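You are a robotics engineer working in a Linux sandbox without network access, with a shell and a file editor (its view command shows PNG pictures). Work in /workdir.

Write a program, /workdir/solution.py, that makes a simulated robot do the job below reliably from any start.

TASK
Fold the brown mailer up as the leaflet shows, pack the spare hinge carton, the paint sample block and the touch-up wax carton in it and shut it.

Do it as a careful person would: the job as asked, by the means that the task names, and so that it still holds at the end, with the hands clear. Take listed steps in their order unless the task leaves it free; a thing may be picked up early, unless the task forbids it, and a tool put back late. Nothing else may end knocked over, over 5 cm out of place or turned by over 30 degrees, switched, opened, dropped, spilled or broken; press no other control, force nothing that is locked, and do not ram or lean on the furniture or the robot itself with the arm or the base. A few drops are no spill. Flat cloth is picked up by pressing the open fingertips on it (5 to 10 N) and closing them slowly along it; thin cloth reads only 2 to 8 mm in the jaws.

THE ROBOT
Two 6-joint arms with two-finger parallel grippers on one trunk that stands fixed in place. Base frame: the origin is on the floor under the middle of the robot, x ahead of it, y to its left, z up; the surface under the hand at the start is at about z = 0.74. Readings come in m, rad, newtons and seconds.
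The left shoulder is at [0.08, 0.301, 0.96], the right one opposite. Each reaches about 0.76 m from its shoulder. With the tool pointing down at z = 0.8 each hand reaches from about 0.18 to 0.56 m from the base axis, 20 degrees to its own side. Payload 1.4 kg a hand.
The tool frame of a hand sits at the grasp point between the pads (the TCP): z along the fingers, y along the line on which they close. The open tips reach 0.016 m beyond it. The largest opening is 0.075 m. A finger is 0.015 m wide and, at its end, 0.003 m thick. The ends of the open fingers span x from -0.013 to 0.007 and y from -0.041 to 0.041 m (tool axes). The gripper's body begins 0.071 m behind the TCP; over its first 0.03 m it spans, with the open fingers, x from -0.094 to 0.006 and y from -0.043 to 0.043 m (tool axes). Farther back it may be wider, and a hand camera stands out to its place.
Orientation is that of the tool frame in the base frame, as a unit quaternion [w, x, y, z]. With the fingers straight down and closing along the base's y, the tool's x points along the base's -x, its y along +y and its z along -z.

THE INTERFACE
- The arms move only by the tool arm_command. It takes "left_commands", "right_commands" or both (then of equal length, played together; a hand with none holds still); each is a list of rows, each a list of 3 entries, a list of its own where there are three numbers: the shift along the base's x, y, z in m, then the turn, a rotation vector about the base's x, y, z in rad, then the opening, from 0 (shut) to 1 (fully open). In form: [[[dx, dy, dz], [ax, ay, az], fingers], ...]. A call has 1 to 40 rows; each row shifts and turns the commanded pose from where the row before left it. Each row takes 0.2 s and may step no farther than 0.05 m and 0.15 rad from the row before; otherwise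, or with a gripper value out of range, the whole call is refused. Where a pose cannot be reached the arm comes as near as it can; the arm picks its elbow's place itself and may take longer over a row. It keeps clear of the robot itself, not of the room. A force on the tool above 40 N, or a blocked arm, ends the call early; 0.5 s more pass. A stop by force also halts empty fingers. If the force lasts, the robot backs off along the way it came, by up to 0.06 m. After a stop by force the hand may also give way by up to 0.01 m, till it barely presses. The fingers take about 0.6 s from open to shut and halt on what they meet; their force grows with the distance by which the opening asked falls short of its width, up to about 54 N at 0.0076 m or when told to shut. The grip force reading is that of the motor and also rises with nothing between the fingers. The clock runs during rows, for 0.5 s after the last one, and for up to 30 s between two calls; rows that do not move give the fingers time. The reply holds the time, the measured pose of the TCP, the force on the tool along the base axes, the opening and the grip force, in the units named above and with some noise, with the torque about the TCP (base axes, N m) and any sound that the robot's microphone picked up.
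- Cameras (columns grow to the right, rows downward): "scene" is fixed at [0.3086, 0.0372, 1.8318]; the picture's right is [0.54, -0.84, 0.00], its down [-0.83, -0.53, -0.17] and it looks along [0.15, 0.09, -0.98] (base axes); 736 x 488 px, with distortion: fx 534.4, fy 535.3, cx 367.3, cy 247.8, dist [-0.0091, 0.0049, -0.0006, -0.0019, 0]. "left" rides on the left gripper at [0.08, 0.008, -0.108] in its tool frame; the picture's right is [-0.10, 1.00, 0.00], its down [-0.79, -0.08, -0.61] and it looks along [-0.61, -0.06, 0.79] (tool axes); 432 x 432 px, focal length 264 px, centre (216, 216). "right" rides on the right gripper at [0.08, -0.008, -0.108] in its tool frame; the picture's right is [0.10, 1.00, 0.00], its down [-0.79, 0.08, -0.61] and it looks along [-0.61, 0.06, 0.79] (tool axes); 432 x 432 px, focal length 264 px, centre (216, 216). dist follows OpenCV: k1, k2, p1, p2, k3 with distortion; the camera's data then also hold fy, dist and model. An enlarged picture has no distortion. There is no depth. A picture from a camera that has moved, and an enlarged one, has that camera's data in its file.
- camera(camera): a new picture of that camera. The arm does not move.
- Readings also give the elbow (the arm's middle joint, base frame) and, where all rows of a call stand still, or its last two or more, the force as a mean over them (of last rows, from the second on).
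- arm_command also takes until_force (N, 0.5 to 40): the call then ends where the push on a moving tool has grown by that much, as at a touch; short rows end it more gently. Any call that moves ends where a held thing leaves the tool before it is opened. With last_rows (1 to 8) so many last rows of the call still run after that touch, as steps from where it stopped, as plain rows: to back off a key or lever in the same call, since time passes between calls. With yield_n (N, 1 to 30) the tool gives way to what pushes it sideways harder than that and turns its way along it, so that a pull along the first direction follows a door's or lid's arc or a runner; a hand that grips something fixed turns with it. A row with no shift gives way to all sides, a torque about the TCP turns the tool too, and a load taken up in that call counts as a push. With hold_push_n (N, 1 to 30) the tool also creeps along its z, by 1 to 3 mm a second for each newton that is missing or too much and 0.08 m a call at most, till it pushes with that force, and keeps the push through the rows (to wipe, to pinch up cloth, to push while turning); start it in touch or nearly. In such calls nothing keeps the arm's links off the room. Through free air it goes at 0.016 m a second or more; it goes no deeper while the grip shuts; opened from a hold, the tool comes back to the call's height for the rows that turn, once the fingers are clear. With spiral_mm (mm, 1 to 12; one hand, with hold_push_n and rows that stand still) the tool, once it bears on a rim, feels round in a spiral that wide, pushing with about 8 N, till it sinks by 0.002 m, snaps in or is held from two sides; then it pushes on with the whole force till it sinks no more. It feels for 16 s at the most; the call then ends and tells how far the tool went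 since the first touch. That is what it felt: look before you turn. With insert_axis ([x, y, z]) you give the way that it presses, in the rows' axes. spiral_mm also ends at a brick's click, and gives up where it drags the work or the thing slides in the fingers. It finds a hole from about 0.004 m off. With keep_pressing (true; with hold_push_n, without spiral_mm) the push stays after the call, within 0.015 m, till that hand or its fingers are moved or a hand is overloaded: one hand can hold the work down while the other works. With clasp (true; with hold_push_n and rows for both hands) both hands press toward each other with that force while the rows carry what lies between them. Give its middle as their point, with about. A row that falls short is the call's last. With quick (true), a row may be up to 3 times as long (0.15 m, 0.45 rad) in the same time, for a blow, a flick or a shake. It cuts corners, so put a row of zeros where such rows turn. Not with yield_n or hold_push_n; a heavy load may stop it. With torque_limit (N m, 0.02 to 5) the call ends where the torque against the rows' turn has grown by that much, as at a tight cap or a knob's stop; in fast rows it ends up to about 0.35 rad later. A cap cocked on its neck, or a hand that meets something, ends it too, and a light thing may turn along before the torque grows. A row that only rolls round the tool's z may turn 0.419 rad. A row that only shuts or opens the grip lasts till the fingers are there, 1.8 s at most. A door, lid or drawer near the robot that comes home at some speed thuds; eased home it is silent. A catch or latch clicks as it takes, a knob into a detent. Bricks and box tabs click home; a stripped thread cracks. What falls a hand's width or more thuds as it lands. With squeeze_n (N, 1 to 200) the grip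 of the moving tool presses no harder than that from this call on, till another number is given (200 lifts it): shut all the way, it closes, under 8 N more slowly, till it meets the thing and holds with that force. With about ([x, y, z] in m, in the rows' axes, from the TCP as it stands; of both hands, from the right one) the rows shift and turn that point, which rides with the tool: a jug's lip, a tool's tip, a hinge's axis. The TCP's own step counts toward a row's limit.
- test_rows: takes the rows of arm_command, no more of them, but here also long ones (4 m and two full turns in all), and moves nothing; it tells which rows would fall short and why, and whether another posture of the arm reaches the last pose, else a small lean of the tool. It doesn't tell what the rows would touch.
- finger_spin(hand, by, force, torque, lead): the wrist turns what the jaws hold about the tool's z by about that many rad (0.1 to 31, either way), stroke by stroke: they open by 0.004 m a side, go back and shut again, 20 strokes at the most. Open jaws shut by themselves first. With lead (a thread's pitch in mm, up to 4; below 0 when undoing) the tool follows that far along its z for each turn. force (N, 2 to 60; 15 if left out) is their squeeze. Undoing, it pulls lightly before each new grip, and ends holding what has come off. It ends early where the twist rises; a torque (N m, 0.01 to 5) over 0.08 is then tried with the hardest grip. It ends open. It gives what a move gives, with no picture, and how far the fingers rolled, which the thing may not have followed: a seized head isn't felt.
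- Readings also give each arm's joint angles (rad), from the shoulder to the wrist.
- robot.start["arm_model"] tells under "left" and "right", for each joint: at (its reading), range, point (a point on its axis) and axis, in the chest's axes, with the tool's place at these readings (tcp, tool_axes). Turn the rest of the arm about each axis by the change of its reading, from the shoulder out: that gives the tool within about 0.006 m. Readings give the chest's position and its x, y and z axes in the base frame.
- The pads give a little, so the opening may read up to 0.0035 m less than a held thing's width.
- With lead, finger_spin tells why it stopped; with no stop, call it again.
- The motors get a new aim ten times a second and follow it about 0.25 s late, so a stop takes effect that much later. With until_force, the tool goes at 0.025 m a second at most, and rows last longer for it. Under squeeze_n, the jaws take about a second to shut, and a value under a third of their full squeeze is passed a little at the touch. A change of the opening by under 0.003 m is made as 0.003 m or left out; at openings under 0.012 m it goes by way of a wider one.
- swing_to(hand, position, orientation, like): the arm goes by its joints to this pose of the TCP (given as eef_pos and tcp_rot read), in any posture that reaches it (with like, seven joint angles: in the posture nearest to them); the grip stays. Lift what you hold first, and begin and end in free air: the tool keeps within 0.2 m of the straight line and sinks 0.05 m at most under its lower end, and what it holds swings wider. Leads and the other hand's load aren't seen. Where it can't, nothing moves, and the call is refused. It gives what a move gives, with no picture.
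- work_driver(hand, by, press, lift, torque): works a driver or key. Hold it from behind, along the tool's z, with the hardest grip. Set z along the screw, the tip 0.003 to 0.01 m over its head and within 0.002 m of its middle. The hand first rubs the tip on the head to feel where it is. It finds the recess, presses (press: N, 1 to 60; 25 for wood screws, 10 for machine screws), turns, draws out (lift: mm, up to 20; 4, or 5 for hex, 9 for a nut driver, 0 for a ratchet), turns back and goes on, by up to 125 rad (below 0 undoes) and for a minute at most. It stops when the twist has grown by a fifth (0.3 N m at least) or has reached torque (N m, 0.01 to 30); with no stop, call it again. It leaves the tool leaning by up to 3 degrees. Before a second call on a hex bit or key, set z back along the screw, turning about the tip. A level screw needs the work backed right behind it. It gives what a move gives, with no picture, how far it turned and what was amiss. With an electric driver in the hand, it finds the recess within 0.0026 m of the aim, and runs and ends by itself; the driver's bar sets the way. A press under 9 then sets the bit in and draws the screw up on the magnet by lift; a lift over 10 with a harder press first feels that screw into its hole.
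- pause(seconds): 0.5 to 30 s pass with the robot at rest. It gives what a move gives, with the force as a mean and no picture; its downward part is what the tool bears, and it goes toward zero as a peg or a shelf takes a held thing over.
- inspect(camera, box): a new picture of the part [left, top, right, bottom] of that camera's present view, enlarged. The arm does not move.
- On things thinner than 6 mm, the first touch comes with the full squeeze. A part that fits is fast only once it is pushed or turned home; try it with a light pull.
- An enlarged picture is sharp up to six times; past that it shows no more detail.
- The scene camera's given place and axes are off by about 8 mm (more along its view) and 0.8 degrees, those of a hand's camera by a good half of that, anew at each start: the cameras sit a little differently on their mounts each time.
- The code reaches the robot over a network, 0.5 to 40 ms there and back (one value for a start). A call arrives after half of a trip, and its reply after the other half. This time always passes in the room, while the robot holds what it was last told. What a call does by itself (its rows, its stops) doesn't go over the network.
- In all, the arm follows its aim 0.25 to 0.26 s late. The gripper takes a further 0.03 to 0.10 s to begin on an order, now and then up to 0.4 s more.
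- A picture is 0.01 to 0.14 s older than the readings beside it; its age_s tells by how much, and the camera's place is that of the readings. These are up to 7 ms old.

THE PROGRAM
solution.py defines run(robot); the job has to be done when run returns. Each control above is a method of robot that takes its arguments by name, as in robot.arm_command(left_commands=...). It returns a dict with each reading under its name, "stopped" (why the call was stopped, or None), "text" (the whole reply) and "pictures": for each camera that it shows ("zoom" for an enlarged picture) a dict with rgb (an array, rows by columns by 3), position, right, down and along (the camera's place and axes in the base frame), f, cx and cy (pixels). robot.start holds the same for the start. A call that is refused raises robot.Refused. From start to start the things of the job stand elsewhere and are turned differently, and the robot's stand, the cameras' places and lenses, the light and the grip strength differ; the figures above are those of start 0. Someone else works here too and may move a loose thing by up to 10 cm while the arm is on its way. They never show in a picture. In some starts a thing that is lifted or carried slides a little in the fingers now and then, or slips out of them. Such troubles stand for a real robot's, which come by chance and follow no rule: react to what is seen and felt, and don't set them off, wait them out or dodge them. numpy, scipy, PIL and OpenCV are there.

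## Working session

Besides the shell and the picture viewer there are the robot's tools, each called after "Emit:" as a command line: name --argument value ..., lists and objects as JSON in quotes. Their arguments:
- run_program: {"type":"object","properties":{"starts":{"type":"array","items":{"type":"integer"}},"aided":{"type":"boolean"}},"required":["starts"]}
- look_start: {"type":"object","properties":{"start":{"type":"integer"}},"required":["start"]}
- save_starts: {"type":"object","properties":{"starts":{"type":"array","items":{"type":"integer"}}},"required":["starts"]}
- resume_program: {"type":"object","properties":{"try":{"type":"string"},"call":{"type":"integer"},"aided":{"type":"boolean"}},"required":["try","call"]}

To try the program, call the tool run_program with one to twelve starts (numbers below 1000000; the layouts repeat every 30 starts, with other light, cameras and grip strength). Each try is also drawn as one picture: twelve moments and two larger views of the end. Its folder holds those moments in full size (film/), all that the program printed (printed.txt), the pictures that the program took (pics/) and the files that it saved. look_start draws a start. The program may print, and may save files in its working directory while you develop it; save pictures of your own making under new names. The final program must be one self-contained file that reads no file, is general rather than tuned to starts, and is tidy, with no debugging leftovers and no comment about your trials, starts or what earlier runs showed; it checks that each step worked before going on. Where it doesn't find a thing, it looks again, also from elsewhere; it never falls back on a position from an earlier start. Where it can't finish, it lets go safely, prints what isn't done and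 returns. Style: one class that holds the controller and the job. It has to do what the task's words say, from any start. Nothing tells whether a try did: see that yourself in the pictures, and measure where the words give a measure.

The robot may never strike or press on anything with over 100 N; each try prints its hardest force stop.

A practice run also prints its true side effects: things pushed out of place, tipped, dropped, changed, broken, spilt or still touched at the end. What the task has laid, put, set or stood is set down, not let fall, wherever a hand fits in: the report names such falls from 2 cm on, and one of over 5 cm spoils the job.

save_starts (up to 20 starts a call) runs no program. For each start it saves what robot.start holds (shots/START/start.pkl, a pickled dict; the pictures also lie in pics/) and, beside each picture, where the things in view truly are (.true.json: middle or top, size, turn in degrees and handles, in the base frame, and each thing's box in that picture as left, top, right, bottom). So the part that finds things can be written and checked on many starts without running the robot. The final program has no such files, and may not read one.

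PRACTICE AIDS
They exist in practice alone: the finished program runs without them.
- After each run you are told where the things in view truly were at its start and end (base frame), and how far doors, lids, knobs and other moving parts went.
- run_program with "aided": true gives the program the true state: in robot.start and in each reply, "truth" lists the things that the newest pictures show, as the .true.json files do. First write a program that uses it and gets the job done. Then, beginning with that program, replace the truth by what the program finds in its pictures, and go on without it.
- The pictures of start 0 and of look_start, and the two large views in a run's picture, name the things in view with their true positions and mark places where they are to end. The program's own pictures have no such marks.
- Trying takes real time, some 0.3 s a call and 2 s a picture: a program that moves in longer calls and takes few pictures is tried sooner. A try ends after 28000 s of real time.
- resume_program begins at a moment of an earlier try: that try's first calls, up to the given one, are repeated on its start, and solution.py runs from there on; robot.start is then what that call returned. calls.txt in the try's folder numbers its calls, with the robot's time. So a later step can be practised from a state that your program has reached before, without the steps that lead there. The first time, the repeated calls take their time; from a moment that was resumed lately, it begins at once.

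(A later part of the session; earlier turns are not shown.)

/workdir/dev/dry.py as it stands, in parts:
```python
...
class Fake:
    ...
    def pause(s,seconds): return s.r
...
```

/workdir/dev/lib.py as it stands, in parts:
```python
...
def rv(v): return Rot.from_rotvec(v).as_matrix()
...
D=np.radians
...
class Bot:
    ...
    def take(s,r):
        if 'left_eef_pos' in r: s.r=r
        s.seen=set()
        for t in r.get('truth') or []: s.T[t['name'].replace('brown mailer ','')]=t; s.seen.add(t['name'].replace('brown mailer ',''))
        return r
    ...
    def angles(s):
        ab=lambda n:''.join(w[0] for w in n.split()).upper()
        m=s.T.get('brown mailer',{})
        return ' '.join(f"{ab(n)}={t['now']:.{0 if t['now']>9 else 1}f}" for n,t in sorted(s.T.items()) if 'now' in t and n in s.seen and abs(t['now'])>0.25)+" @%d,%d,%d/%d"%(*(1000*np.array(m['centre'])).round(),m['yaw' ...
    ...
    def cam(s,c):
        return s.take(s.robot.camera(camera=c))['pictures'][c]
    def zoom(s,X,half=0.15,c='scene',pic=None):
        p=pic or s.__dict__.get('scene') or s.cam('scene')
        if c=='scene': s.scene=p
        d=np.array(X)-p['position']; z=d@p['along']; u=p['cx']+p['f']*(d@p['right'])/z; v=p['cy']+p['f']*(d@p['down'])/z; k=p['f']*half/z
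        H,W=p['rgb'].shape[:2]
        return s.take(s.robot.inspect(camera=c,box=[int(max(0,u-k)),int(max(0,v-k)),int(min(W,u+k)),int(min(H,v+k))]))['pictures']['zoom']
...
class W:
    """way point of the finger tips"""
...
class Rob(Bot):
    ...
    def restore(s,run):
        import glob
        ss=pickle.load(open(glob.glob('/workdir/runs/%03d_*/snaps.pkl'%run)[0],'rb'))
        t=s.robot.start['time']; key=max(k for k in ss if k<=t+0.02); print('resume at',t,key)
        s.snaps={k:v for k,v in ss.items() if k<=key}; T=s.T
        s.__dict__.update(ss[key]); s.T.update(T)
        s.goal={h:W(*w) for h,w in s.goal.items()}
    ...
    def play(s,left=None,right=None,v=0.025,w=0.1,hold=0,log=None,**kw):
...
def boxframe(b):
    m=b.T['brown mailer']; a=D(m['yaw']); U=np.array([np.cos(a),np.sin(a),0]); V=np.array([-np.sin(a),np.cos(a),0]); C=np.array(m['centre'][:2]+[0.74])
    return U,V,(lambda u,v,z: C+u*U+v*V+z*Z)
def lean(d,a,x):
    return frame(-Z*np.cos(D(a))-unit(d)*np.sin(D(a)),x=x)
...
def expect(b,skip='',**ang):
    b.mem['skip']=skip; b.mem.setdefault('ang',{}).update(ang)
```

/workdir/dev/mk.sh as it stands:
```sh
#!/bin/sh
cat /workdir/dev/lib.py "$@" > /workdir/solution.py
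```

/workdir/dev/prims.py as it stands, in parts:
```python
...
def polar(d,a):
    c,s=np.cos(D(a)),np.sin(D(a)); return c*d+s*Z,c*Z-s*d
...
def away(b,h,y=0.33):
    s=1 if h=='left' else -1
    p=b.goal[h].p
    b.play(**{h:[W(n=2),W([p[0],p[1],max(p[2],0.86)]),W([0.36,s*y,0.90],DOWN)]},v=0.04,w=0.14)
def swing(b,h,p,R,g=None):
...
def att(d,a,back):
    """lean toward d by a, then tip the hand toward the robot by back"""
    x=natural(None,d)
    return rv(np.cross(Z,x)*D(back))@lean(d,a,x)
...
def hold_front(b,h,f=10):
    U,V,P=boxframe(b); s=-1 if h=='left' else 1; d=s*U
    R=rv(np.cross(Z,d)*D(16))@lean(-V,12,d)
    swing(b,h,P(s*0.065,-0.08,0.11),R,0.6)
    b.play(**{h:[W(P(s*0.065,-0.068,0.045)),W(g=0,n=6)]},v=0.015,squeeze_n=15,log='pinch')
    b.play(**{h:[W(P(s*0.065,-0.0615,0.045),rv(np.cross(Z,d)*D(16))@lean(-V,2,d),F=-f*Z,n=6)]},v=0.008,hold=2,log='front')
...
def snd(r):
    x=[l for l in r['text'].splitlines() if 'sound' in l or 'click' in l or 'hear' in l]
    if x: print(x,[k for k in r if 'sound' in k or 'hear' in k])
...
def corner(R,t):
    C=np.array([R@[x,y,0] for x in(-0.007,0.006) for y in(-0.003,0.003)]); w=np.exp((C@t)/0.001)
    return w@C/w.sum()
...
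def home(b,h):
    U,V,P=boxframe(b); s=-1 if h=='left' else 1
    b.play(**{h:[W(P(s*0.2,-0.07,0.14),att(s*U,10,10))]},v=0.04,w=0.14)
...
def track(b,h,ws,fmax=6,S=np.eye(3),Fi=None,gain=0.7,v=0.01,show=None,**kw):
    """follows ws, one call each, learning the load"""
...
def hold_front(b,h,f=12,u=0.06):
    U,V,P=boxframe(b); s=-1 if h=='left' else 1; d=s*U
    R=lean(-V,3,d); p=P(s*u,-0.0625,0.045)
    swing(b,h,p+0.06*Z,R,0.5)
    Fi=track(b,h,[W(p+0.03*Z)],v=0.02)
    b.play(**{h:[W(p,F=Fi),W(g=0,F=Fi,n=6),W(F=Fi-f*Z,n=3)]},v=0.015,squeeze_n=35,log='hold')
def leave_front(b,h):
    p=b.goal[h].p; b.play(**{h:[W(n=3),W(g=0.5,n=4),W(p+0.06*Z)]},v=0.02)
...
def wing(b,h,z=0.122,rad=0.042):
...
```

```bash
cd /workdir; sed -n 274,407p dev/prims.py | grep -n "^def " ; cat dev/k7.py; cat dev/geo.py; cat dev/dry.py; cat dev/mont.py; ls runs/097_start16 runs/097_start16/pics | tail -30
```

```text
5:def hold_in(b,h,u=-0.035,v=0.012,f=15):
10:def leave_in(b,h):
13:def fake(b,c,yaw):
15:def square(b,h,to,yaw=-90,f=10):
20:def hold_ears(b,h,f=18):
29:def lid_back(b,h,to=-55):
37:def snd(r):
40:def roll4(b,h,a0=39,v0=-0.005,back=20,w=0.05):
61:def press_ears(b,h,g1,f=18,u=0.085):
67:def hold_ears(b,h,f=18):
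73:def clamp_ears(b,h,back=32,v0=0.006,f=12):
86:def ang(b,s,h='right'): print(s,'[%.1f]'%b.r['time'],*['%s=%.1f'%(k,b.T.get(n,{'now':0})['now'])+('' if n in b.seen else '?') for k,n in(('O',h+' outer wall'),('T',h+' wall top'),('I',h+' inner wall'),('FW','front wall'),('BW','back wall'),('FE',h+' front ear'),('BE',h+' back ear'))],'t',b.T['brown mailer']['tilt'],b.force(h).round().astype(int),'w%.1f'%(1000*b.r[h+'_gripper_width']),np.round(1000*(b.tip(h)-b.goal[h].p)).astype(int))
87:def roll5(b,h,a0=39,v0=-0.005,back=20,w=0.05,fresh=False):
111:def support(R,t): return max((R@[x,y,0])@t for x in(-0.007,0.006) for y in(-0.003,0.003))
112:def ear(b,h,sv,z=0.022,rad=0.04,dwell=3):
127:def hold_in(b,h,u=-0.045,v=0.005,f=15):
132:def ear(b,h,sv,z=0.022,rad=0.042,dwell=3):
def main(robot):
    b=Rob(robot); b.restore(95); U,V,P=boxframe(b); L,R='left','right'
    hold_front(b,L); flap(b,R); wing(b,R); leave_front(b,L); home(b,L)
    home(b,R); hold_front(b,R); wing(b,L); leave_front(b,R); away(b,R); away(b,L)
    b.cam('scene'); b.zoom(P(0,0,0.03),0.25); print(b.angles())
"""card panels and hand shapes for offline clearance checks"""
import numpy as np
from scipy.spatial.transform import Rotation as Rot
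from scipy.spatial import cKDTree
def _p(name,parent,hinge,out,pts): return name,(parent,np.array(hinge)/1e3,np.array(out,float),np.array(pts)/1e3)
PAN=dict([_p('B',None,(0,0),(0,1),[(-103,-61.5),(103,-61.5),(103,61.5),(-103,61.5)]),
 _p('FW','B',(0,-61.5),(0,-1),[(-100,-61.5),(100,-61.5),(100,-126),(-100,-126)]),
 _p('BW','B',(0,61.5),(0,1),[(-100,61.5),(100,61.5),(100,126.3),(-100,126.3)]),
 _p('L','BW',(0,126.3),(0,1),[(-92,126.3),(92,126.3),(92,246.1),(-92,246.1)]),
 _p('TF','L',(0,246.1),(0,1),[(-87,246.1),(87,246.1),(87,285),(82,298),(69,303),(-69,303),(-82,298),(-87,285)])])
for n,s in(('L',-1),('R',1)):
    m=lambda pts,t=1:[(s*a,t*b) for a,b in pts]
    ear=[(100,124.5),(132,122.5),(157,109),(157,68),(154,64.8),(100,64.5)]
    PAN.update([_p(n+'FE','FW',(s*100,0),(s,0),m(ear,-1)),_p(n+'BE','BW',(s*100,0),(s,0),m(ear)),
     _p(n+'LW','L',(s*92,0),(s,0),m([(92,238),(147,219),(147,178),(136,158),(122,142),(107,131),(92,128)])),
     _p(n+'OW','B',(s*103.2,0),(s,0),m([(103.2,-62.8),(168.2,-62.8),(168.2,62.8),(103.2,62.8)])),
     _p(n+'WT',n+'OW',(s*168.2,0),(s,0),m([(168.2,-59.5),(175.2,-59.5),(175.2,59.5),(168.2,59.5)])),
     _p(n+'IW',n+'WT',(s*175.2,0),(s,0),m([(175.2,-59.5),(237.7,-56.5),(237.7,56.5),(175.2,59.5)]))])
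def frames(ang):
    F={}
    for n,(par,h,o,pts) in PAN.items():
        if par is None: F[n]=(np.eye(3),np.array([0,0,0.0015])); continue
        R0,t0=F[par]; ax=np.cross([*o,0],[0,0,1]); Q=Rot.from_rotvec(ax*np.radians(ang.get(n,0))).as_matrix(); h=np.array([*h,0])
        F[n]=(R0@Q,t0+R0@(h-Q@h))
    return F
def dist(n,F,X):
    R,t=F[n]; Y=(X-t)@R; P=PAN[n][3]; a=P; b=np.roll(P,-1,0); e=b-a
    d=Y[:,None,:2]-a; k=np.clip((d*e).sum(-1)/(e*e).sum(-1),0,1); de=np.linalg.norm(d-k[...,None]*e,axis=-1).min(1)
    cr=e[:,0]*d[...,1]-e[:,1]*d[...,0]; ins=(cr>=0).all(1)|(cr<=0).all(1)
    return np.hypot(np.where(ins,0,de),Y[:,2])-0.0015
def cyl(a,b,r,st=0.007):
    a,b=np.array(a,float),np.array(b,float); L=np.linalg.norm(b-a); z=(b-a)/L; x=np.cross(z,[0.3,0.5,0.8]); x/=np.linalg.norm(x); y=np.cross(z,x)
    th=np.linspace(0,2*np.pi,max(4,int(2*np.pi*r/st)),endpoint=False)
    return (a+np.linspace(0,L,int(L/st)+2)[:,None,None]*z+r*(np.cos(th)[:,None]*x+np.sin(th)[:,None]*y)).reshape(-1,3)
def hand(w):
    H={'tip':[],'fing':[],'plate':[]}
    for t in np.arange(0,0.0871,0.003):
        x0=max(-0.094,-0.007-max(0,t-0.005)*1.05); th=min(0.024,0.003+0.268*t)
        for sg in(-1,1):
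            for x,k in((0.006,'fing'),(x0,'plate'),((x0+0.006)/2,'fing')):
                for y in(w/2,w/2+th): H['tip' if t<0.01 else k].append((x,sg*y,0.016-t))
    Y=max(0.045,w/2+0.024)
    g=np.array([(x,y,z) for x in np.linspace(-0.094,0.006,15) for y in np.linspace(-Y,Y,15) for z in np.linspace(-0.101,-0.071,5)])
    H['body']=g[(np.abs(g[:,0]+0.044)>0.049)|(np.abs(g[:,1])>Y-1e-6)|(g[:,2]>-0.072)]
    H['motor']=cyl((-0.044,0,-0.1),(-0.044,0,-0.2),0.029)
    H['cam']=np.r_[cyl((0.074,0,-0.12),(0.102,0,-0.12),0.016),cyl((-0.015,0,-0.12),(0.074,0,-0.12),0.005)]
    return {k:np.array(v) for k,v in H.items()}
_H={}
def cloud(A,q,g):
    p,R,P,Ax=A.fk(q); w=round(g*0.075,3)
    if w not in _H: _H[w]=hand(w)
    C={k:p+v@R.T for k,v in _H[w].items()}
    C['wrist']=np.r_[cyl(P[4],P[4]+0.053*Ax[4],0.03),cyl(P[3]-0.035*Ax[3],P[3]+0.035*Ax[3],0.031),cyl(P[4]+0.02*Ax[4],P[3],0.025)]
    C['arm']=cyl(P[3],P[3]+0.6*(P[2]-P[3]),0.028,0.012)
    return C
"""dry.py [start] [time]: runs solution.py on a fake robot (kinematics and clearance only)"""
import sys,pickle,json,numpy as np,os,io,contextlib
sys.path.insert(0,'/workdir'); sys.path.insert(0,'/workdir/dev'); os.makedirs('/tmp/dry',exist_ok=True); os.chdir('/tmp/dry')
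import solution as S, geo
from scipy.spatial import cKDTree
from scipy.spatial.transform import Rotation as Rot
st=int(sys.argv[1]) if len(sys.argv)>1 else 16
class Fake:
    Refused=RuntimeError
    def __init__(s):
        s.start=pickle.load(open(f'/workdir/shots/{st}/start.pkl','rb'))
        s.start['truth']=json.load(open(f'/workdir/shots/{st}/pics/000_scene.true.json'))['things']
        s.start['time']=float(sys.argv[2]) if len(sys.argv)>2 else 0
        s.r=dict(s.start); s.r.pop('truth')
        if s.start['time']: s.start['truth']=[]
    def arm_command(s,**kw):
        s.r=dict(s.r)
        for h in('left','right'):
            rows=kw.get(h+'_commands')
            if not rows: continue
            n=len(rows)
            b=S.BOT; g=b.goal[h]
            s.r[h+'_eef_pos']=list(g.p-0.016*g.R[:,2]); q=Rot.from_matrix(g.R).as_quat(); s.r[h+'_tcp_rot']=[q[3],*q[:3]]
        s.r['time']+=0.2*n+0.5
        return s.r
    def camera(s,camera): return dict(s.r,pictures={camera:s.start['pictures'][camera]})
    def inspect(s,camera,box): return dict(s.r,pictures={'zoom':s.start['pictures'][camera]})
    def pause(s,seconds): return s.r
o=S.Rob.__init__
def init(s,r): o(s,r); S.BOT=s; s.check=check
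def check(b,qs,log):
    ab=lambda n:''.join(w[0] for w in n.split()).upper()
    ang={ab(n):t['now'] for n,t in b.T.items() if 'now' in t}; ang.update(b.mem.get('ang',{}))
    F=geo.frames(ang); U,V,P=S.boxframe(b); B=np.stack([U,V,S.Z],1); hit={}
    skip=b.mem.get('skip','').split()
    n=len(next(iter(qs.values())))
    for i in range(n):
        C={h:geo.cloud(b.A[h],*(qs[h][i] if h in qs else (b.q[h],b.g[h]))) for h in b.A}
        for h in qs:
            for k,X in C[h].items():
                Y=(X-P(0,0,0))@B
                if k!='tip' and Y[:,2].min()<0.004: hit[h[0],k,'table']=min(hit.get((h[0],k,'table'),(9,)),(Y[:,2].min(),i))
                for pn in geo.PAN:
                    if pn in skip or (k=='tip' and pn=='B'): continue
                    d=geo.dist(pn,F,Y).min()
                    if d<0.007: hit[h[0],k,pn]=min(hit.get((h[0],k,pn),(9,)),(max(d,0),i))
        d=cKDTree(np.concatenate(list(C['left'].values()))).query(np.concatenate(list(C['right'].values())),distance_upper_bound=0.03)[0].min()
        if d<0.03: hit['l','r','']=min(hit.get(('l','r',''),(9,)),(d,i))
    if hit: print('IK~',log or sys._getframe(2).f_code.co_name+':%d'%sys._getframe(2).f_lineno,' '.join(f'{h}.{k}/{p}={d*1000:.0f}@{i+1}' for (h,k,p),(d,i) in hit.items()),'of',n)
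S.Rob.__init__=init
buf=io.StringIO()
with contextlib.redirect_stdout(buf): S.run(Fake())
L=buf.getvalue().splitlines(); print(len(L),'lines;',*[l for l in L if l.startswith(('IK','halt'))],'| last: '+str([l[:12] for l in L[-2:]]),sep='\n')
import sys,glob
from PIL import Image,ImageDraw
# mont.py run pattern [cols] [width] [first] [last]
run=sorted(glob.glob('/workdir/runs/%03d_*'%int(sys.argv[1].split('_')[0])+(sys.argv[1].split('_')[1] if '_' in sys.argv[1] else '')))[0]
pats=sys.argv[2].split(',')
fs=sorted(f for p in pats for f in glob.glob(f'{run}/pics/*{p}*.png') if not f.split('/')[-1].startswith('000'))
cols=int(sys.argv[3]) if len(sys.argv)>3 else 3
w=int(sys.argv[4]) if len(sys.argv)>4 else 480
if len(sys.argv)>5: fs=fs[int(sys.argv[5]):int(sys.argv[6]) if len(sys.argv)>6 else None]
ims=[Image.open(f).convert('RGB') for f in fs]
ims=[im.crop(((im.width-im.height)//2,0,(im.width+im.height)//2,im.height)) if 'zoom' in f else im for im,f in zip(ims,fs)]
ims=[im.resize((w,w*im.height//im.width),Image.LANCZOS) for im in ims]
h=max(im.height for im in ims)
W=Image.new('RGB',(w*cols,h*((len(ims)+cols-1)//cols)))
for i,(im,f) in enumerate(zip(ims,fs)):
    im=im.point(lambda v:min(255,int(255*(v/200)**0.85)))
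    ImageDraw.Draw(im).text((3,3),f.split('/')[-1][:-4],fill=(255,255,0)); W.paste(im,((i%cols)*w,(i//cols)*h))
W.save('/tmp/a.png'); print(len(fs),W.size)
runs/097_start16:
calls.txt
film
film.png
pics
printed.txt
snaps.pkl
solution.py

runs/097_start16/pics:
355_zoom.json
355_zoom.png
361_right.json
361_right.png
375_right.json
375_right.png
399_left.json
399_left.png
418_scene.json
418_scene.png
419_scene.json
419_scene.png
420_zoom.json
420_zoom.png
```

```bash
cd /workdir; cat dev/g4.py dev/g5.py dev/j5.py dev/k1.py dev/k5.py dev/k6.py; grep -n "def snd" -A6 dev/prims.py; grep -n "def roll5" -A22 dev/prims.py
```

```text
def main(robot):
    b=Rob(robot); b.restore(37); U,V,P=boxframe(b); L,F='left','right'
    HB=P(0,0.0615,0.0015)
    sweep(b,L,HB,V,[(2,0.228,55),(22,0.225,76),(22,0.13,78)],0.15)
    sweep(b,L,HB,V,[(22,0.13,78),(46,0.13,72)],0.33)
    p=b.goal[L].p
    b.play(left=[W(P(0,0.22,0.055),slant(L,V,76)),W(P(0,0.33,0.05)),W(P(0,0.33,0.15),slant(L,V,15)),W(P(0,0.13,0.14))],v=0.03,log='off')
    rise(b,F,0.05,-0.16*V)
    press(b,L,P(0,0.10,0.003),slant(L,V,15),5,up=0.05)
    u0=-0.035
    under(b,F,P(u0,-0.0615,0),-V,0.0645)
    rise(b,L,0.04)
    press(b,L,P(u0,0.005,0.003),slant(L,V,28),22)
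    U,V,P=boxframe(b)
    H=P(u0,-0.0615,0.0015)
    sweep(b,F,H,-V,[(5,0.052,55),(45,0.052,55)],0.33,2,v=0.008)
    sweep(b,F,H,-V,[(45,0.052,55),(90,0.05,55)],0.33,0,v=0.008)
    sweep(b,F,H,-V,[(90,0.05,55),(120,0.05,60)],0.33,0,v=0.008)
    sweep(b,F,H,-V,[(120,0.05,60),(143,0.05,65)],0.45,0,v=0.008)
    b.cam('right')
    rise(b,L,0.04); 
    b.play(left=[W(P(0,0.13,0.14)),W(P(0,0.33,0.15)),W(P(0,0.33,0.05),slant(L,V,76))],v=0.03,log='round')
    U,V,P=boxframe(b); HB=P(u0,0.0615,0.0015)
    sweep(b,L,HB,V,[(10,0.26,76),(22,0.13,78)],0.1)
    sweep(b,L,HB,V,[(22,0.13,78),(90,0.13,60)],0.33)
    sweep(b,L,HB,V,[(90,0.13,60),(120,0.13,50)],0.33)
    sweep(b,L,HB,V,[(120,0.13,50),(148,0.13,40)],0.35)
    b.zoom(P(0,0.0,0),0.3)
def main(robot):
    b=Rob(robot); b.restore(42); U,V,P=boxframe(b); L,F='left','right'; u0=-0.035
    HB=P(u0,0.0615,0.0015); HF=P(u0,-0.0615,0.0015)
    sweep(b,L,HB,V,[(38,0.12,78),(65,0.11,72),(75,0.048,68)],0.3)
    sweep(b,L,HB,V,[(75,0.048,68),(115,0.05,55)],0.33)
    sweep(b,L,HB,V,[(115,0.05,55),(143,0.052,45)],0.4,v=0.008)
    b.play(left=W(F=-10*Z-4*V,n=3),hold=2,log='down')
    b.take(robot.pause(seconds=10)); print(b.angles())
    b.cam('left')
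    b.play(left=unfold(L,HB,V,0.05,45,60),right=unfold(F,HF,-V,0.05,65,60),hold=2,log='away')
    b.cam('scene'); print(b.angles())
    b.zoom(P(0,0.0,0),0.3); b.cam('left')
def main(robot):
    b=Rob(robot); b.restore(43); U,V,P=boxframe(b); L,F='left','right'; R=F; u0=-0.035
    HB=P(u0,0.0615,0.0015); HF=P(u0,-0.0615,0.0015)
    b.play(left=[W(F=-20*Z-6*V,n=3),W(F=-24*Z-7*V)],right=[W(F=-16*Z+5*V,n=3),W(R=slant(F,-V,30),F=-16*Z+5*V)],w=0.06,hold=15,log='lidback')
    b.play(left=W(F=-26*Z-8*V),right=W(R=slant(F,-V,55),F=-26*Z+8*V),w=0.06,hold=5,log='down')
    b.take(robot.pause(seconds=10)); print(b.angles())
    b.play(left=unfold(L,HB,V,0.05,45,60),right=unfold(F,HF,-V,0.05,55,60),hold=2,log='away')
    away(b,R); away(b,L,0.36)
    shift_item(b,R,'touch-up wax carton',(0.32,-0.45)); away(b,R)
    carry(b,R,(0.41,-0.02),-55,-1); fake(b,(0.41,-0.02),-55)
    p=b.goal[R].p; b.play(right=W(p+[-0.02,-0.07,0.02]))
    carry(b,R,(0.405,0),-88,1); fake(b,(0.405,0),-90)
    away(b,R,0.28); b.cam('scene')
    hold_in(b,L); ear(b,R,1); ear(b,R,-1); b.cam(R); print(b.angles())
    leave_in(b,L); away(b,L)
    hold_in(b,R); ear(b,L,1); ear(b,L,-1); b.cam(L); print(b.angles())
    back_up(b,L); home(b,L); leave_in(b,R); away(b,R)
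    side_under(b,R)
    roll5(b,R,a0=6,fresh=True)
def main(robot):
    b=Rob(robot); b.restore(82); U,V,P=boxframe(b); L,R='left','right'; d=U; h=R; s=1
    prebend(b,R); p=b.goal[R].p; b.play(right=[W(p+0.04*d+0.02*Z),W(p+0.05*d+0.09*Z)],v=0.03)
    U,V,P=boxframe(b)
    Rr=att(d,50,0)@rv(Z*s*D(38)); o=corner(Rr,-V)
    Q=lambda v,F=0,u=0.082,z=0.036: W(P(s*u,v,z)-o,Rr,0,F=-F*V)
    b.play(**{h:[Q(0.0,u=0.26,z=0.13),Q(0.10,u=0.22,z=0.11),Q(0.105,u=0.12,z=0.05),Q(0.10)]},v=0.03,w=0.14)
    track(b,h,[Q(0.08),Q(0.07,1),Q(0.063,2),Q(0.059,2.5),Q(0.057,2.5)],fmax=4.5,gain=0.5); print('wallup',b.angles())
    b.play(**{h:[Q(0.063,0.5),Q(0.077)]},v=0.003)
    b.play(**{h:[Q(0.10),Q(0.105,u=0.12,z=0.05),Q(0.10,u=0.22,z=0.11),Q(0.0,u=0.26,z=0.13)]},v=0.03,log='walloff')
    roll5(b,R,a0=39)
def main(robot):
    b=Rob(robot); b.restore(93); U,V,P=boxframe(b); L,R='left','right'; b.mem['at']={}
    drop(b,L); flank(b,L)
    home(b,L); away(b,L); b.cam('scene'); b.zoom(P(0,0,0.03),0.25); print(b.angles())
def main(robot):
    b=Rob(robot); b.restore(94); U,V,P=boxframe(b); L,R='left','right'; b.mem['at']={}; expect(b,''); b.mem['ang']={}
    print(b.T['spare hinge carton'])
    pack(b,L,'spare hinge carton',0.042)
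    pack(b,L,'paint sample block',-0.041)
    spread(b,L); away(b,L)
    pack(b,R,'touch-up wax carton',0); away(b,R)
    b.cam('scene'); b.zoom(P(0,0,0.03),0.25); print(b.angles())
310:def snd(r):
311-    x=[l for l in r['text'].splitlines() if 'sound' in l or 'click' in l or 'hear' in l]
312-    if x: print(x,[k for k in r if 'sound' in k or 'hear' in k])
313-def roll4(b,h,a0=39,v0=-0.005,back=20,w=0.05):
314-    U,V,P=boxframe(b); s=-1 if h=='left' else 1; d=s*U
315-    H=P(s*0.1032,v0,0.0015); T=P(s*0.1015,v0,0.067)
316-    def Q(H,a,rad,la,bk,T,N=0):
360:def roll5(b,h,a0=39,v0=-0.005,back=20,w=0.05,fresh=False):
361-    U,V,P=boxframe(b); s=-1 if h=='left' else 1; d=s*U
362-    H=P(s*0.1032,v0,0.0015); T=P(s*0.1015,v0,0.067)
363-    def Q(H,a,rad,la,bk,T,N=0):
364-        r,t=polar(d,a); R=att(d,la,bk); y=R[:,1]*np.sign(R[:,1]@d)
365-        return W(H+rad*r-0.004*t+y*w/2,R,w/0.075,F=T*t-N*r)
366-    def G(uo,z,w,la,F=(0,0,0)):
367-        R=att(d,la,back); y=R[:,1]*np.sign(R[:,1]@d)
368-        return W(P(s*uo,v0,z)-y*w/2,R,w/0.075,F=F)
369-    if fresh:
370-        def Q0(a,la,bk,T,w):
371-            r,t=polar(d,a); R=att(d,la,bk); y=R[:,1]*np.sign(R[:,1]@d)
372-            return W(H+0.112*r-0.004*t+y*w/2,R,w/0.075,F=T*t)
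373-        b.play(**{h:[Q0(a,55-a/6,a/6,2*min(1,a/18),w*np.clip((a-15)/45,0,1)) for a in range(6,61,6)]},v=0.012,hold=1); ang(b,'wall60',h); a0=60
374-        b.play(**{h:[Q(H,a,0.112,45,10,2,N=1.0*(a-a0)/30) for a in np.linspace(a0,90,4)]},v=0.012,hold=1)
375-    else:
376-        q=Q(H,a0-4,0.112,45,10,0)
377-        swing(b,h,q.p+0.05*d+0.08*Z,q.R,q.g)
378-        b.play(**{h:[W(q.p+0.05*d,q.R,q.g),q]},v=0.02)
379-        b.play(**{h:[Q(H,a,0.112,45,10,2*(a-a0)/45,N=1.0*(a-a0)/45) for a in np.linspace(a0,90,7)]},v=0.012,hold=2)
380-    ang(b,'wall90',h)
381-    b.play(**{h:[Q(T,a,0.044,45-(a-90)/5,10+(a-90)*(back-10)/70,2+(a-90)/30) for a in range(100,161,10)]},v=0.008,hold=2); ang(b,'over',h)
382-    b.play(**{h:[G(0.105,0.055,0.048,28,-4*d-2*Z),G(0.105,0.055,0.042,15,-3*d-4*Z),G(0.105,0.05,0.04,5,-3*d-5*Z)]},v=0.005,w=0.06,hold=2); ang(b,'down',h)
```

```bash
cd /workdir; sed -n 383,386p dev/prims.py; tail -20 runs/097_start16/printed.txt; python3 dev/mont.py 97 420_zoom 1 700
```

```text
    snd(b.play(**{h:[G(0.105,0.035,0.037,0,-2*d-6*Z)]},v=0.003,hold=2)); ang(b,'down2',h)
def support(R,t): return max((R@[x,y,0])@t for x in(-0.007,0.006) for y in(-0.003,0.003))
def ear(b,h,sv,z=0.022,rad=0.04,dwell=3):
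    U,V,P=boxframe(b); s=-1 if h=='left' else 1; d=s*U; n=-sv*V
pinch[637.3] r: e[0 1 3] F[-5 -1  3] w7.7 FW=88 LFE=90 LIW=86 LOW=90 LWT=94 L=-5.4 RBE=90 RIW=86 RLW=172 RWT=93 TF=48 @413,3,741/-86
back[639.0] r: e[-1  1 -2] F[-4  1  1] FW=88 LFE=90 LIW=86 LOW=90 LWT=94 L=-3.0 RBE=90 RIW=86 RLW=88 ROW=90 RWT=93 @413,3,742/-86
off[641.0] r: e[-7  4 -5] F[ 3 -2  0] BW=89 FW=88 LFE=90 LIW=86 LOW=90 LWT=94 L=-3.0 RIW=86 RLW=88 RWT=93 @413,3,742/-86
hold[658.9] r: e[ 0  6 -3] F[ 1  0 15] w2.6 BW=89 FW=90 LFE=90 LIW=86 LWT=94 L=-2.7 RBE=90 RIW=86 RLW=88 ROW=90 RWT=93 @418,-1,742/-91
at[664.4] l: e[ -6  -1 -10] F[ 6  1 -1] BW=89 FW=90 LOW=90 LWT=94 L=-2.7 RBE=90 RIW=86 RLW=88 ROW=90 RWT=93 @418,-1,742/-91
   [ -6  -2 -11] [-1.4  0.   0. ] 2 -3
   [ -7  -2 -10] [-2.9 -0.4  0.9] 11 -3
   [-2 -1 -6] [-2.  -0.7  1.7] 14 -3
   [ 2  3 -3] [-1.5 -0.9  2.4] 20 -3
   [3 2 2] [-1.2 -1.8  2.7] 36 -3
   [ 3 -1  7] [-0.6 -2.6  2.4] 57 -1
   [ 3 -1  7] [ 0.1 -2.7  1.8] 78 -1
   [ 1 -1  5] [ 0.8 -2.5  1.3] 97 -1
   [ 2 -1  5] [ 1.7 -2.3  0.9] 113 -5
   [6 0 6] [ 2.4 -1.9  0.5] 127 -8
   [7 2 5] [ 2.3 -1.2  0.1] 140 -9
pinch[677.8] l: e[3 1 4] F[-5  1  2] w7.3 FW=90 LIW=86 LLW=172 LWT=94 L=-3.3 RBE=90 RFE=90 RIW=86 ROW=90 RWT=93 TF=39 @417,-1,741/-91
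back[679.5] l: e[ 3  0 -1] F[-3 -1  1] FW=90 LIW=86 LLW=87 LOW=90 LWT=94 L=-3.1 RBE=90 RFE=90 RIW=86 ROW=90 RWT=93 @417,-1,742/-91
off[681.5] l: e[ 2 -2 -2] F[ 3  1 -1] BW=89 FW=90 LLW=87 LWT=94 L=-3.1 RBE=90 RFE=90 RIW=86 RLW=88 ROW=90 RWT=93 @417,-1,742/-91
LFE=90 LIW=86 LLW=87 LOW=90 LWT=94 RBE=90 RFE=90 RIW=86 RLW=88 ROW=90 RWT=93 @417,-1,741/-91
1 (700, 700)
```

View /workdir/runs/097_start16/film.png

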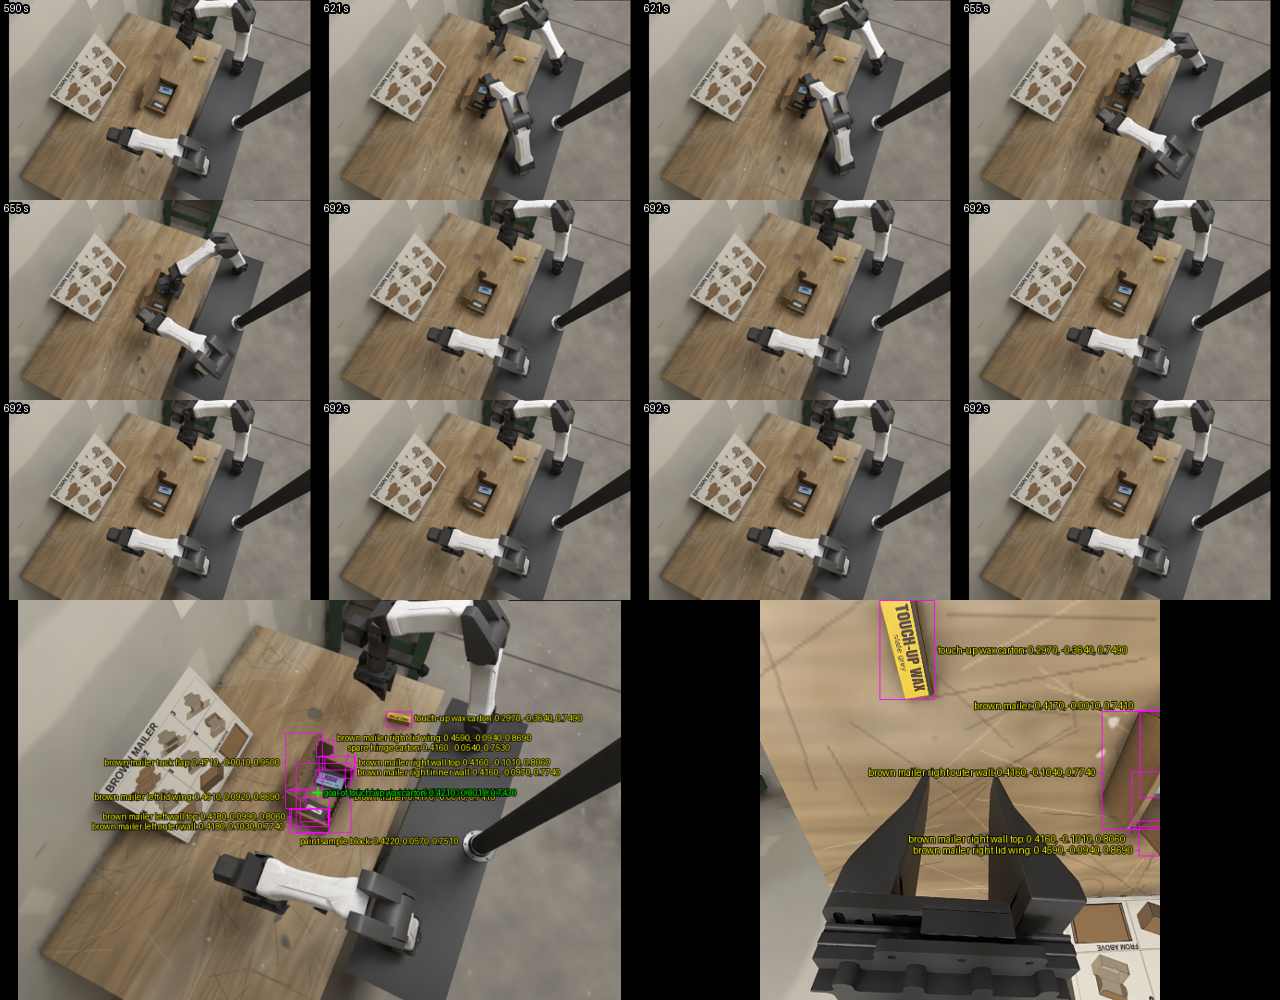

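```bash
cd /workdir; cat >> dev/prims.py <<'EOF'
def block(b,h):
    U,V,P=boxframe(b); s=-1 if h=='left' else 1; d=s*U
    R=att(d,50,0)@rv(Z*s*D(38)); o=corner(R,-V)
    Q=lambda v,F=0,u=0.03,z=0.02: W(P(s*u,v,z)-o,R,0,F=-F*V)
    swing(b,h,Q(0.0,u=0.2,z=0.07).p,R,0)
    b.play(**{h:[Q(0.10,u=0.19,z=0.04),Q(0.10)]},v=0.03,w=0.14)
    track(b,h,[Q(0.08),Q(0.068)],fmax=2,gain=0.5)
def shut(b,h,r=0.04):
    U,V,P=boxframe(b); s=-1 if h=='left' else 1; d=s*U; I=np.interp
    H=P(s*0.015,0.0625,0.0663)
    def Q(L,f,T,gap=0):
        e,t=polar(-V,90-L); e2,t2=polar(-V,90-L-f); R=att(d,20,I(L+f,[40,90,170],[25,30,48]))
        return W(H+0.12*e+r*e2+(0.0015+gap)*t2-corner(R,-t2),R,0,F=-T*t2)
    expect(b,'TF L'); w=Q(-3,40,0,0.03)
    swing(b,h,w.p+0.03*Z+0.03*d,w.R,0); b.play(**{h:w})
    path=[(-3,40,0),(0,55,2),(3,70,4),(10,82,5),(20,86,5),(30,88,5),(40,90,5),(47,98,5),(52,107,5),(56,112,5),(61,112,5),(66,110,5),(69,107,5)]
    track(b,h,[Q(*p) for p in path],fmax=9,gain=0.5,show=['lid','tuck flap','front wall']); b.cam(h); b.cam('scene'); print(b.angles())
    p=b.goal[h].p
    b.play(**{h:[W(p-0.004*V,n=4),W(p-0.03*V+0.02*Z)]},v=0.01,hold=3,log='off'); b.cam(h)
    b.play(**{h:[W(P(s*0.015,-0.09,0.14)),W(P(s*0.015,-0.035,0.14),att(d,15,15))]},v=0.02,log='over')
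    for z,f in((0.10,1),(0.085,4),(0.072,7),(0.067,10),(0.066,18)):
        snd(b.play(**{h:W(P(s*0.015,-0.04,z),F=-f*Z)},v=0.008,hold=2,log='press'))
    b.play(**{h:[W(n=4),W(P(s*0.015,-0.06,0.14))]},v=0.01,hold=3,log='off'); b.cam(h)
EOF
cat > dev/k8.py <<'EOF'
def main(robot):
    b=Rob(robot); b.restore(97); U,V,P=boxframe(b); L,R='left','right'; b.mem['ang']={}
    block(b,L); shut(b,R)
    b.take(robot.pause(seconds=20)); b.cam('scene'); b.zoom(P(0,0,0.03),0.25); print(b.angles())
EOF
sh dev/mk.sh dev/prims.py dev/k8.py; python3 dev/dry.py 16 692.3
```

```text
32
lines;
IK~ block:823 l.body/table=3@10 l.cam/LLW=0@10 of 10
IK~ track:666 l.body/table=3@2 l.cam/LLW=0@1 l.fing/BW=3@2 l.fing/LBE=3@2 l.fing/LOW=3@2 l.body/LOW=4@2 of 2
IK~ track:666 l.fing/BW=0@1 l.fing/LBE=0@1 l.fing/LOW=0@1 l.fing/LWT=3@2 l.fing/LIW=0@2 l.body/table=3@1 l.body/BW=3@2 l.body/LBE=4@2 l.body/LOW=0@2 l.body/LWT=0@2 l.cam/LLW=0@1 l.tip/BW=3@2 l.fing/L=5@2 l.fing/LLW=5@2 l.body/L=6@2 l.body/LLW=6@2 l.body/LIW=5@2 of 2
IK~ track:666 r.tip/FW=0@2 r.fing/FW=7@2 of 2
IK~ track:666 r.tip/FW=0@1 r.fing/FW=6@1 of 1
IKtight off right -1 0.173
IK~ off r.tip/FW=0@1 r.fing/FW=7@1 of 8
IKtight over right -1 0.172
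| last: ['off[730.0] r', ' @417,-1,741']
```

```bash
cd /workdir; python3 - <<'EOF'
s=open('dev/prims.py').read()
s=s.replace("""    R=att(d,50,0)@rv(Z*s*D(38)); o=corner(R,-V)
    Q=lambda v,F=0,u=0.03,z=0.02: W(P(s*u,v,z)-o,R,0,F=-F*V)""","""    R=att(d,48,-20)@rv(Z*s*D(25)); o=corner(R,-V)
    Q=lambda v,F=0,u=0.055,z=0.03: W(P(s*u,v,z)-o,R,0,F=-F*V)""")
s=s.replace("H=P(s*0.015,0.0625,0.0663)\n    def Q(L,f,T,gap=0)","H=P(-s*0.035,0.0625,0.0663)\n    def Q(L,f,T,gap=0)")
s=s.replace("W(p-0.03*V+0.02*Z)]},v=0.01,hold=3,log='off')","W(p-0.02*V+0.04*Z)]},v=0.01,hold=3,log='off')").replace("W(P(s*0.015,-0.09,0.14)),W(P(s*0.015,-0.035,0.14)","W(P(s*0.015,-0.075,0.16)),W(P(s*0.015,-0.035,0.15)")
open('dev/prims.py','w').write(s)
EOF
sh dev/mk.sh dev/prims.py dev/k8.py; python3 dev/dry.py 16 692.3
```

```text
4
lines;
IKtight None left -0.01 3
IK None left 0.07 [-0.0712  1.4991  0.4349  1.5359  0.7648  0.3346] [0.5016 0.19   0.7853] [-0.2418 -0.739  -0.6288]
halted
| last: ['IK None left', 'halted']
```

```bash
cd /workdir; python3 - <<'EOF'
s=open('dev/prims.py').read()
s=s.replace("R=att(d,48,-20)@rv(Z*s*D(25))","R=att(d,52,-8)@rv(Z*s*D(25))").replace("u=0.055,z=0.03: W","u=0.07,z=0.03: W").replace("""    b.play(**{h:[Q(0.10,u=0.19,z=0.04),Q(0.10)]},v=0.03,w=0.14)
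    track(b,h,[Q(0.08),Q(0.068)]""","""    b.play(**{h:[Q(0.09,u=0.16,z=0.04),Q(0.09)]},v=0.03,w=0.14)
    track(b,h,[Q(0.08),Q(0.068)]""").replace("H=P(-s*0.035,0.0625,0.0663)","H=P(-s*0.045,0.0625,0.0663)")
open('dev/prims.py','w').write(s)
EOF
sh dev/mk.sh dev/prims.py dev/k8.py; python3 dev/dry.py 16 692.3
```

```text
30
lines;
IK~ track:666 l.tip/BW=4@2 l.fing/BW=3@2 l.fing/LBE=3@2 l.fing/LOW=2@2 l.fing/LIW=7@2 of 2
IK~ track:666 r.tip/FW=0@2 r.fing/FW=7@2 of 2
IK~ track:666 r.tip/FW=0@1 r.fing/FW=7@1 of 1
IKtight off right -1 0.184
IK~ off r.tip/FW=0@1 r.fing/FW=7@1 of 9
IKtight over right -1 0.185
| last: ['off[730.8] r', ' @417,-1,741']
```

Emit:
resume_program --try "097_start16" --call 357 --aided true

```text
start 16: the program ran to its end; ended at 714 s after 16 calls; force stops 0; side effects: spares lid is still touched; spares left side is still touched; picture: runs/098_start16/film.png
truly, at the start (base frame, m): brown mailer middle [0.429, -0.071, 0.741], turned 0.0 degrees; spare hinge carton middle [0.408, 0.501, 0.75], turned -63.0 degrees; brown mailer inside top [0.429, -0.067, 0.743], turned 0.0 degrees; paint sample block middle [0.252, 0.528, 0.748], turned -93.0 degrees; touch-up wax carton middle [0.399, -0.301, 0.749], turned 15.0 degrees; brown mailer left wall top middle [0.257, -0.071, 0.741], turned to 0.0 degrees (shut 90.0, open 0.0); brown mailer left outer wall middle [0.293, -0.071, 0.741], turned to 0.0 degrees (shut 90.0, open 0.0); brown mailer left inner wall middle [0.222, -0.071, 0.741], turned to 0.0 degrees (shut 90.0, open 0.0); brown mailer left back ear middle [0.301, 0.021, 0.741], turned to 0.0 degrees (shut 90.0, open 0.0); brown mailer left front ear middle [0.302, -0.164, 0.741], turned to -0.0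 degrees (shut 90.0, open 0.0); brown mailer back wall middle [0.429, 0.023, 0.741], turned to -0.0 degrees (shut 90.0, open 0.0); brown mailer left lid wing middle [0.312, 0.116, 0.741], turned to 0.0 degrees (shut 90.0, open 0.0); brown mailer front wall middle [0.429, -0.165, 0.741], turned to 0.0 degrees (shut 90.0, open 0.0); brown mailer lid middle [0.429, 0.115, 0.741], turned to -0.0 degrees (shut 90.0, open 0.0); brown mailer right outer wall middle [0.565, -0.071, 0.741], turned to 0.0 degrees (shut 90.0, open 0.0); brown mailer right back ear middle [0.556, 0.022, 0.741], turned to 0.0 degrees (shut 90.0, open 0.0)
truly, at the end (base frame, m): brown mailer middle [0.429, 0.005, 0.741], turned -90.0 degrees; spare hinge carton middle [0.426, -0.048, 0.753], turned -173.0 degrees; brown mailer inside top [0.433, 0.005, 0.743], turned -90.0 degrees; paint sample block middle [0.433, 0.063, 0.751], turned 177.0 degrees; touch-up wax carton middle [0.297, -0.364, 0.749], turned 9.0 degrees; brown mailer tuck flap middle [0.348, 0.005, 0.806], turned to 45.9 degrees (shut 90.0, open 0.0); brown mailer lid middle [0.43, 0.005, 0.815], turned to 80.9 degrees (shut 90.0, open 0.0); brown mailer front wall middle [0.367, 0.005, 0.774], turned to 89.7 degrees (shut 90.0, open 0.0); brown mailer left inner wall middle [0.429, 0.102, 0.774], turned to 85.9 degrees (shut 90.0, open 0.0); brown mailer left outer wall middle [0.429, 0.109, 0.774], turned to 89.6 degrees (shut 90.0, open 0.0); brown mailer left lid wing middle [0.426, 0.098, 0.791], turned to 88.9 degrees (shut 90.0, open 0.0); brown mailer left wall top middle [0.429, 0.105, 0.806], turned to 93.5 degrees (shut 90.0, open 0.0); brown mailer back wall middle [0.49, 0.005, 0.774], turned to 90.8 degrees (shut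 90.0, open 0.0); brown mailer right lid wing middle [0.426, -0.087, 0.791], turned to 88.9 degrees (shut 90.0, open 0.0); brown mailer right wall top middle [0.429, -0.095, 0.806], turned to 93.1 degrees (shut 90.0, open 0.0); brown mailer right inner wall middle [0.429, -0.091, 0.774], turned to 86.3 degrees (shut 90.0, open 0.0)
truly, parts that move: brown mailer left wall top turns from 90 (shut) to 0 (open) degrees: 0 at the start, 0 to 93.6 on the way, 93.5 at the end; brown mailer left outer wall turns from 90 (shut) to 0 (open) degrees: 0 at the start, 0 to 89.6 on the way, 89.6 at the end; brown mailer left inner wall turns from 90 (shut) to 0 (open) degrees: 0 at the start, 0 to 85.9 on the way, 85.9 at the end; brown mailer left back ear turns from 90 (shut) to 0 (open) degrees: 0 at the start, 0 to 0 on the way, 0 at the end; brown mailer left front ear turns from 90 (shut) to 0 (open) degrees: -0 at the start, -0 to -0 on the way, -0 at the end; brown mailer back wall turns from 90 (shut) to 0 (open) degrees: -0 at the start, -0 to 91.2 on the way, 90.8 at the end; brown mailer left lid wing turns from 90 (shut) to 0 (open) degrees: 0 at the start, 0 to 172 on the way, 88.9 at the end; brown mailer front wall turns from 90 (shut) to 0 (open) degrees: 0 at the start, 0 to 90.5 on the way, 89.7 at the end
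resume at 692.3 692.2
   [-5  1 -5] [0. 0. 0.] 2 44 90
   [-10   0 -10] [-1.  -0.2 -1.2] 13 46 90
   [ -8  -4 -11] [-0.6 -0.5 -2.6] 21 46 90
   [ 2 -4  1] [ 1.  -0.6 -2.9] 24 46 90
   [ 1 -5  7] [ 2.3 -0.1 -3.2] 35 46 90
   [ 0 -1 -2] [ 4.   1.1 -4.3] 54 46 90
   [ 3  0 -2] [ 4.6  0.9 -3.4] 67 46 90
   [5 0 3] [ 4.6  0.3 -1.3] 75 46 90
   [4 0 5] [ 4.6  0.2 -0.1] 82 46 90
blocked [-0.0147 -0.0065 -0.0159] BW=91 FW=90 LIW=86 LLW=89 LOW=90 LWT=94 L=81 RIW=86 RLW=89 RWT=93 TF=46 @429,5,741/-90
halted
```

```bash
cd /workdir
cat >> dev/prims.py <<'EOF'
def flap(b,h,top=80,back=20,rad=0.036,end=135):
    U,V,P=boxframe(b); s=-1 if h=='left' else 1; d=s*U; La=b.T['lid']['now']
    H=P(s*0.062,0.0625,0.0663); R0=lean(d,46,-d)
    def Q(a,l,g=None,out=0,T=0):
        Ra=rv(U*D(a)); Rl=rv(U*D(l)); return W(H+Rl@(0.12*Z)+Ra@(rad*Z-out*R0[:,2]),Ra@R0,g,F=T*Rl@V)
    def O(a,l,w,tau):
        Ra=rv(U*D(a)); Rl=rv(U*D(l)); Rh=rv(U*D(top)); c=Rl@(0.12*Z)+Ra@(rad*Z+0.0015*V)
        F=-c/np.linalg.norm(c); F=F*tau/max(0.02,abs(np.cross(Ra@(rad*Z),F)@U))
        return W(H+c-Rh@V*w/2,Rh@R0,w/0.075,F=F)
    expect(b,'TF'); w=Q(0,La,0.5,0.07)
    swing(b,h,w.p+0.05*d-0.05*V,w.R,0.5); b.play(**{h:[w,Q(0,La,0.5)]},v=0.02,hold=1,log='at')
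    b.play(**{h:[W(g=0,n=6)]},squeeze_n=30,log='pinch'); expect(b,'TF',L=-back)
    track(b,h,[Q(k*top,La+k*(-back-La),T=3*min(1,4*k)) for k in np.linspace(0,1,9)[1:]],fmax=7,gain=0.5,show=['tuck flap','lid'])
    b.play(**{h:[O(top,-back,w,0.2*min(1,w/0.02)) for w in np.linspace(0.005,0.06,8)]},hold=1,log='open')
    track(b,h,[O(a,-back,0.06,0.2) for a in np.linspace(top,end,7)[1:]],fmax=8,gain=0.5,show=['tuck flap','lid']); b.cam(h)
    b.take(b.robot.pause(seconds=10)); print(b.angles())
    b.play(**{h:[O(115,-15,0.06,0.12),O(95,-10,0.06,0.05),O(75,-8,0.06,0),O(60,-8,0.06,0)]},v=0.01,hold=1,log='back'); p=b.goal[h].p
    b.play(**{h:W(p-0.09*b.goal[h].R[:,2])},v=0.02,log='off'); expect(b,'',TF=85,L=-8)
EOF
cat > dev/k9.py <<'EOF'
def main(robot):
    b=Rob(robot); b.restore(95); U,V,P=boxframe(b); L,R='left','right'
    hold_front(b,L); flap(b,R); wing(b,R); leave_front(b,L); home(b,L)
    home(b,R); hold_front(b,R); wing(b,L); leave_front(b,R); away(b,R); away(b,L)
    b.cam('scene'); b.zoom(P(0,0,0.03),0.25); print(b.angles())
EOF
sh dev/mk.sh dev/prims.py dev/k9.py; head -3 runs/097_start16/printed.txt;  python3 dev/dry.py 16 $(head -1 runs/097_start16/printed.txt | awk '{print $3}')
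```

```text
resume at 589.7 589.4
hold[598.1] l: e[ 0 -1 -3] F[-3  4 15] w2.6 BW=89 FW=89 LIW=86 LOW=90 LWT=94 L=-1.9 RBE=90 RIW=86 ROW=90 RWT=93 @412,1,742/-87 t1
at[604.0] r: e[-6  4 -3] F[0 0 2] BW=89 FW=89 LIW=86 LOW=90 LWT=94 L=-1.9 RIW=86 RLW=-0.4 RWT=93 TF=-1.2 @412,1,742/-87 t1
75
lines;
IK~ hold l.tip/FW=0@3 l.fing/FW=0@3 l.plate/FW=0@3 of 11
IK~ track:666 r.tip/L=4@1 r.plate/L=6@1 r.plate/RLW=4@1 of 1
IK~ track:666 r.tip/L=0@1 r.plate/L=1@1 r.plate/RLW=0@1 of 1
IK~ back r.tip/L=6@1 r.plate/RLW=5@1 of 8
IK~ track:666 r.tip/L=6@2 of 2
IK~ track:666 r.tip/L=4@2 r.fing/L=4@2 of 2
IK~ track:666 r.tip/L=2@1 r.fing/L=2@2 r.plate/L=5@2 of 2
IK~ track:666 r.tip/L=3@1 r.fing/L=0@1 r.plate/L=5@1 of 1
IK~ track:666 r.tip/L=2@1 r.fing/L=0@1 r.plate/L=4@1 of 1
IK~ pinch r.tip/L=2@5 r.fing/L=0@1 r.plate/L=0@1 of 5
IK~ back r.tip/L=2@1 r.fing/L=0@1 r.plate/L=4@1 of 6
IK~ leave_front:784 l.tip/FW=0@1 l.fing/FW=0@1 l.plate/FW=0@1 of 10
IK~ hold r.tip/FW=0@3 r.fing/FW=0@3 r.plate/FW=0@3 of 11
IK~ track:666 l.tip/L=6@2 of 2
IK~ track:666 l.tip/L=4@2 l.fing/L=4@2 of 2
IK~ track:666 l.tip/L=2@1 l.fing/L=2@2 l.plate/L=5@2 of 2
IK~ track:666 l.tip/L=3@1 l.fing/L=0@1 l.plate/L=5@1 of 1
IK~ track:666 l.tip/L=2@1 l.fing/L=0@1 l.plate/L=4@1 of 1
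IK~ pinch l.tip/L=2@5 l.fing/L=0@1 l.plate/L=0@1 of 5
IK~ back l.tip/L=2@1 l.fing/L=0@1 l.plate/L=4@1 of 6
IK~ leave_front:784 r.tip/FW=0@1 r.fing/FW=0@1 r.plate/FW=0@1 of 10
| last: ['IK~ leave_fr', ' @413,0,741/']
```

```bash
cd /workdir; sed -i 's/rad=0.036,end=135/rad=0.038,end=130/' dev/prims.py; sh dev/mk.sh dev/prims.py dev/k9.py
```

```text
(no output)
```

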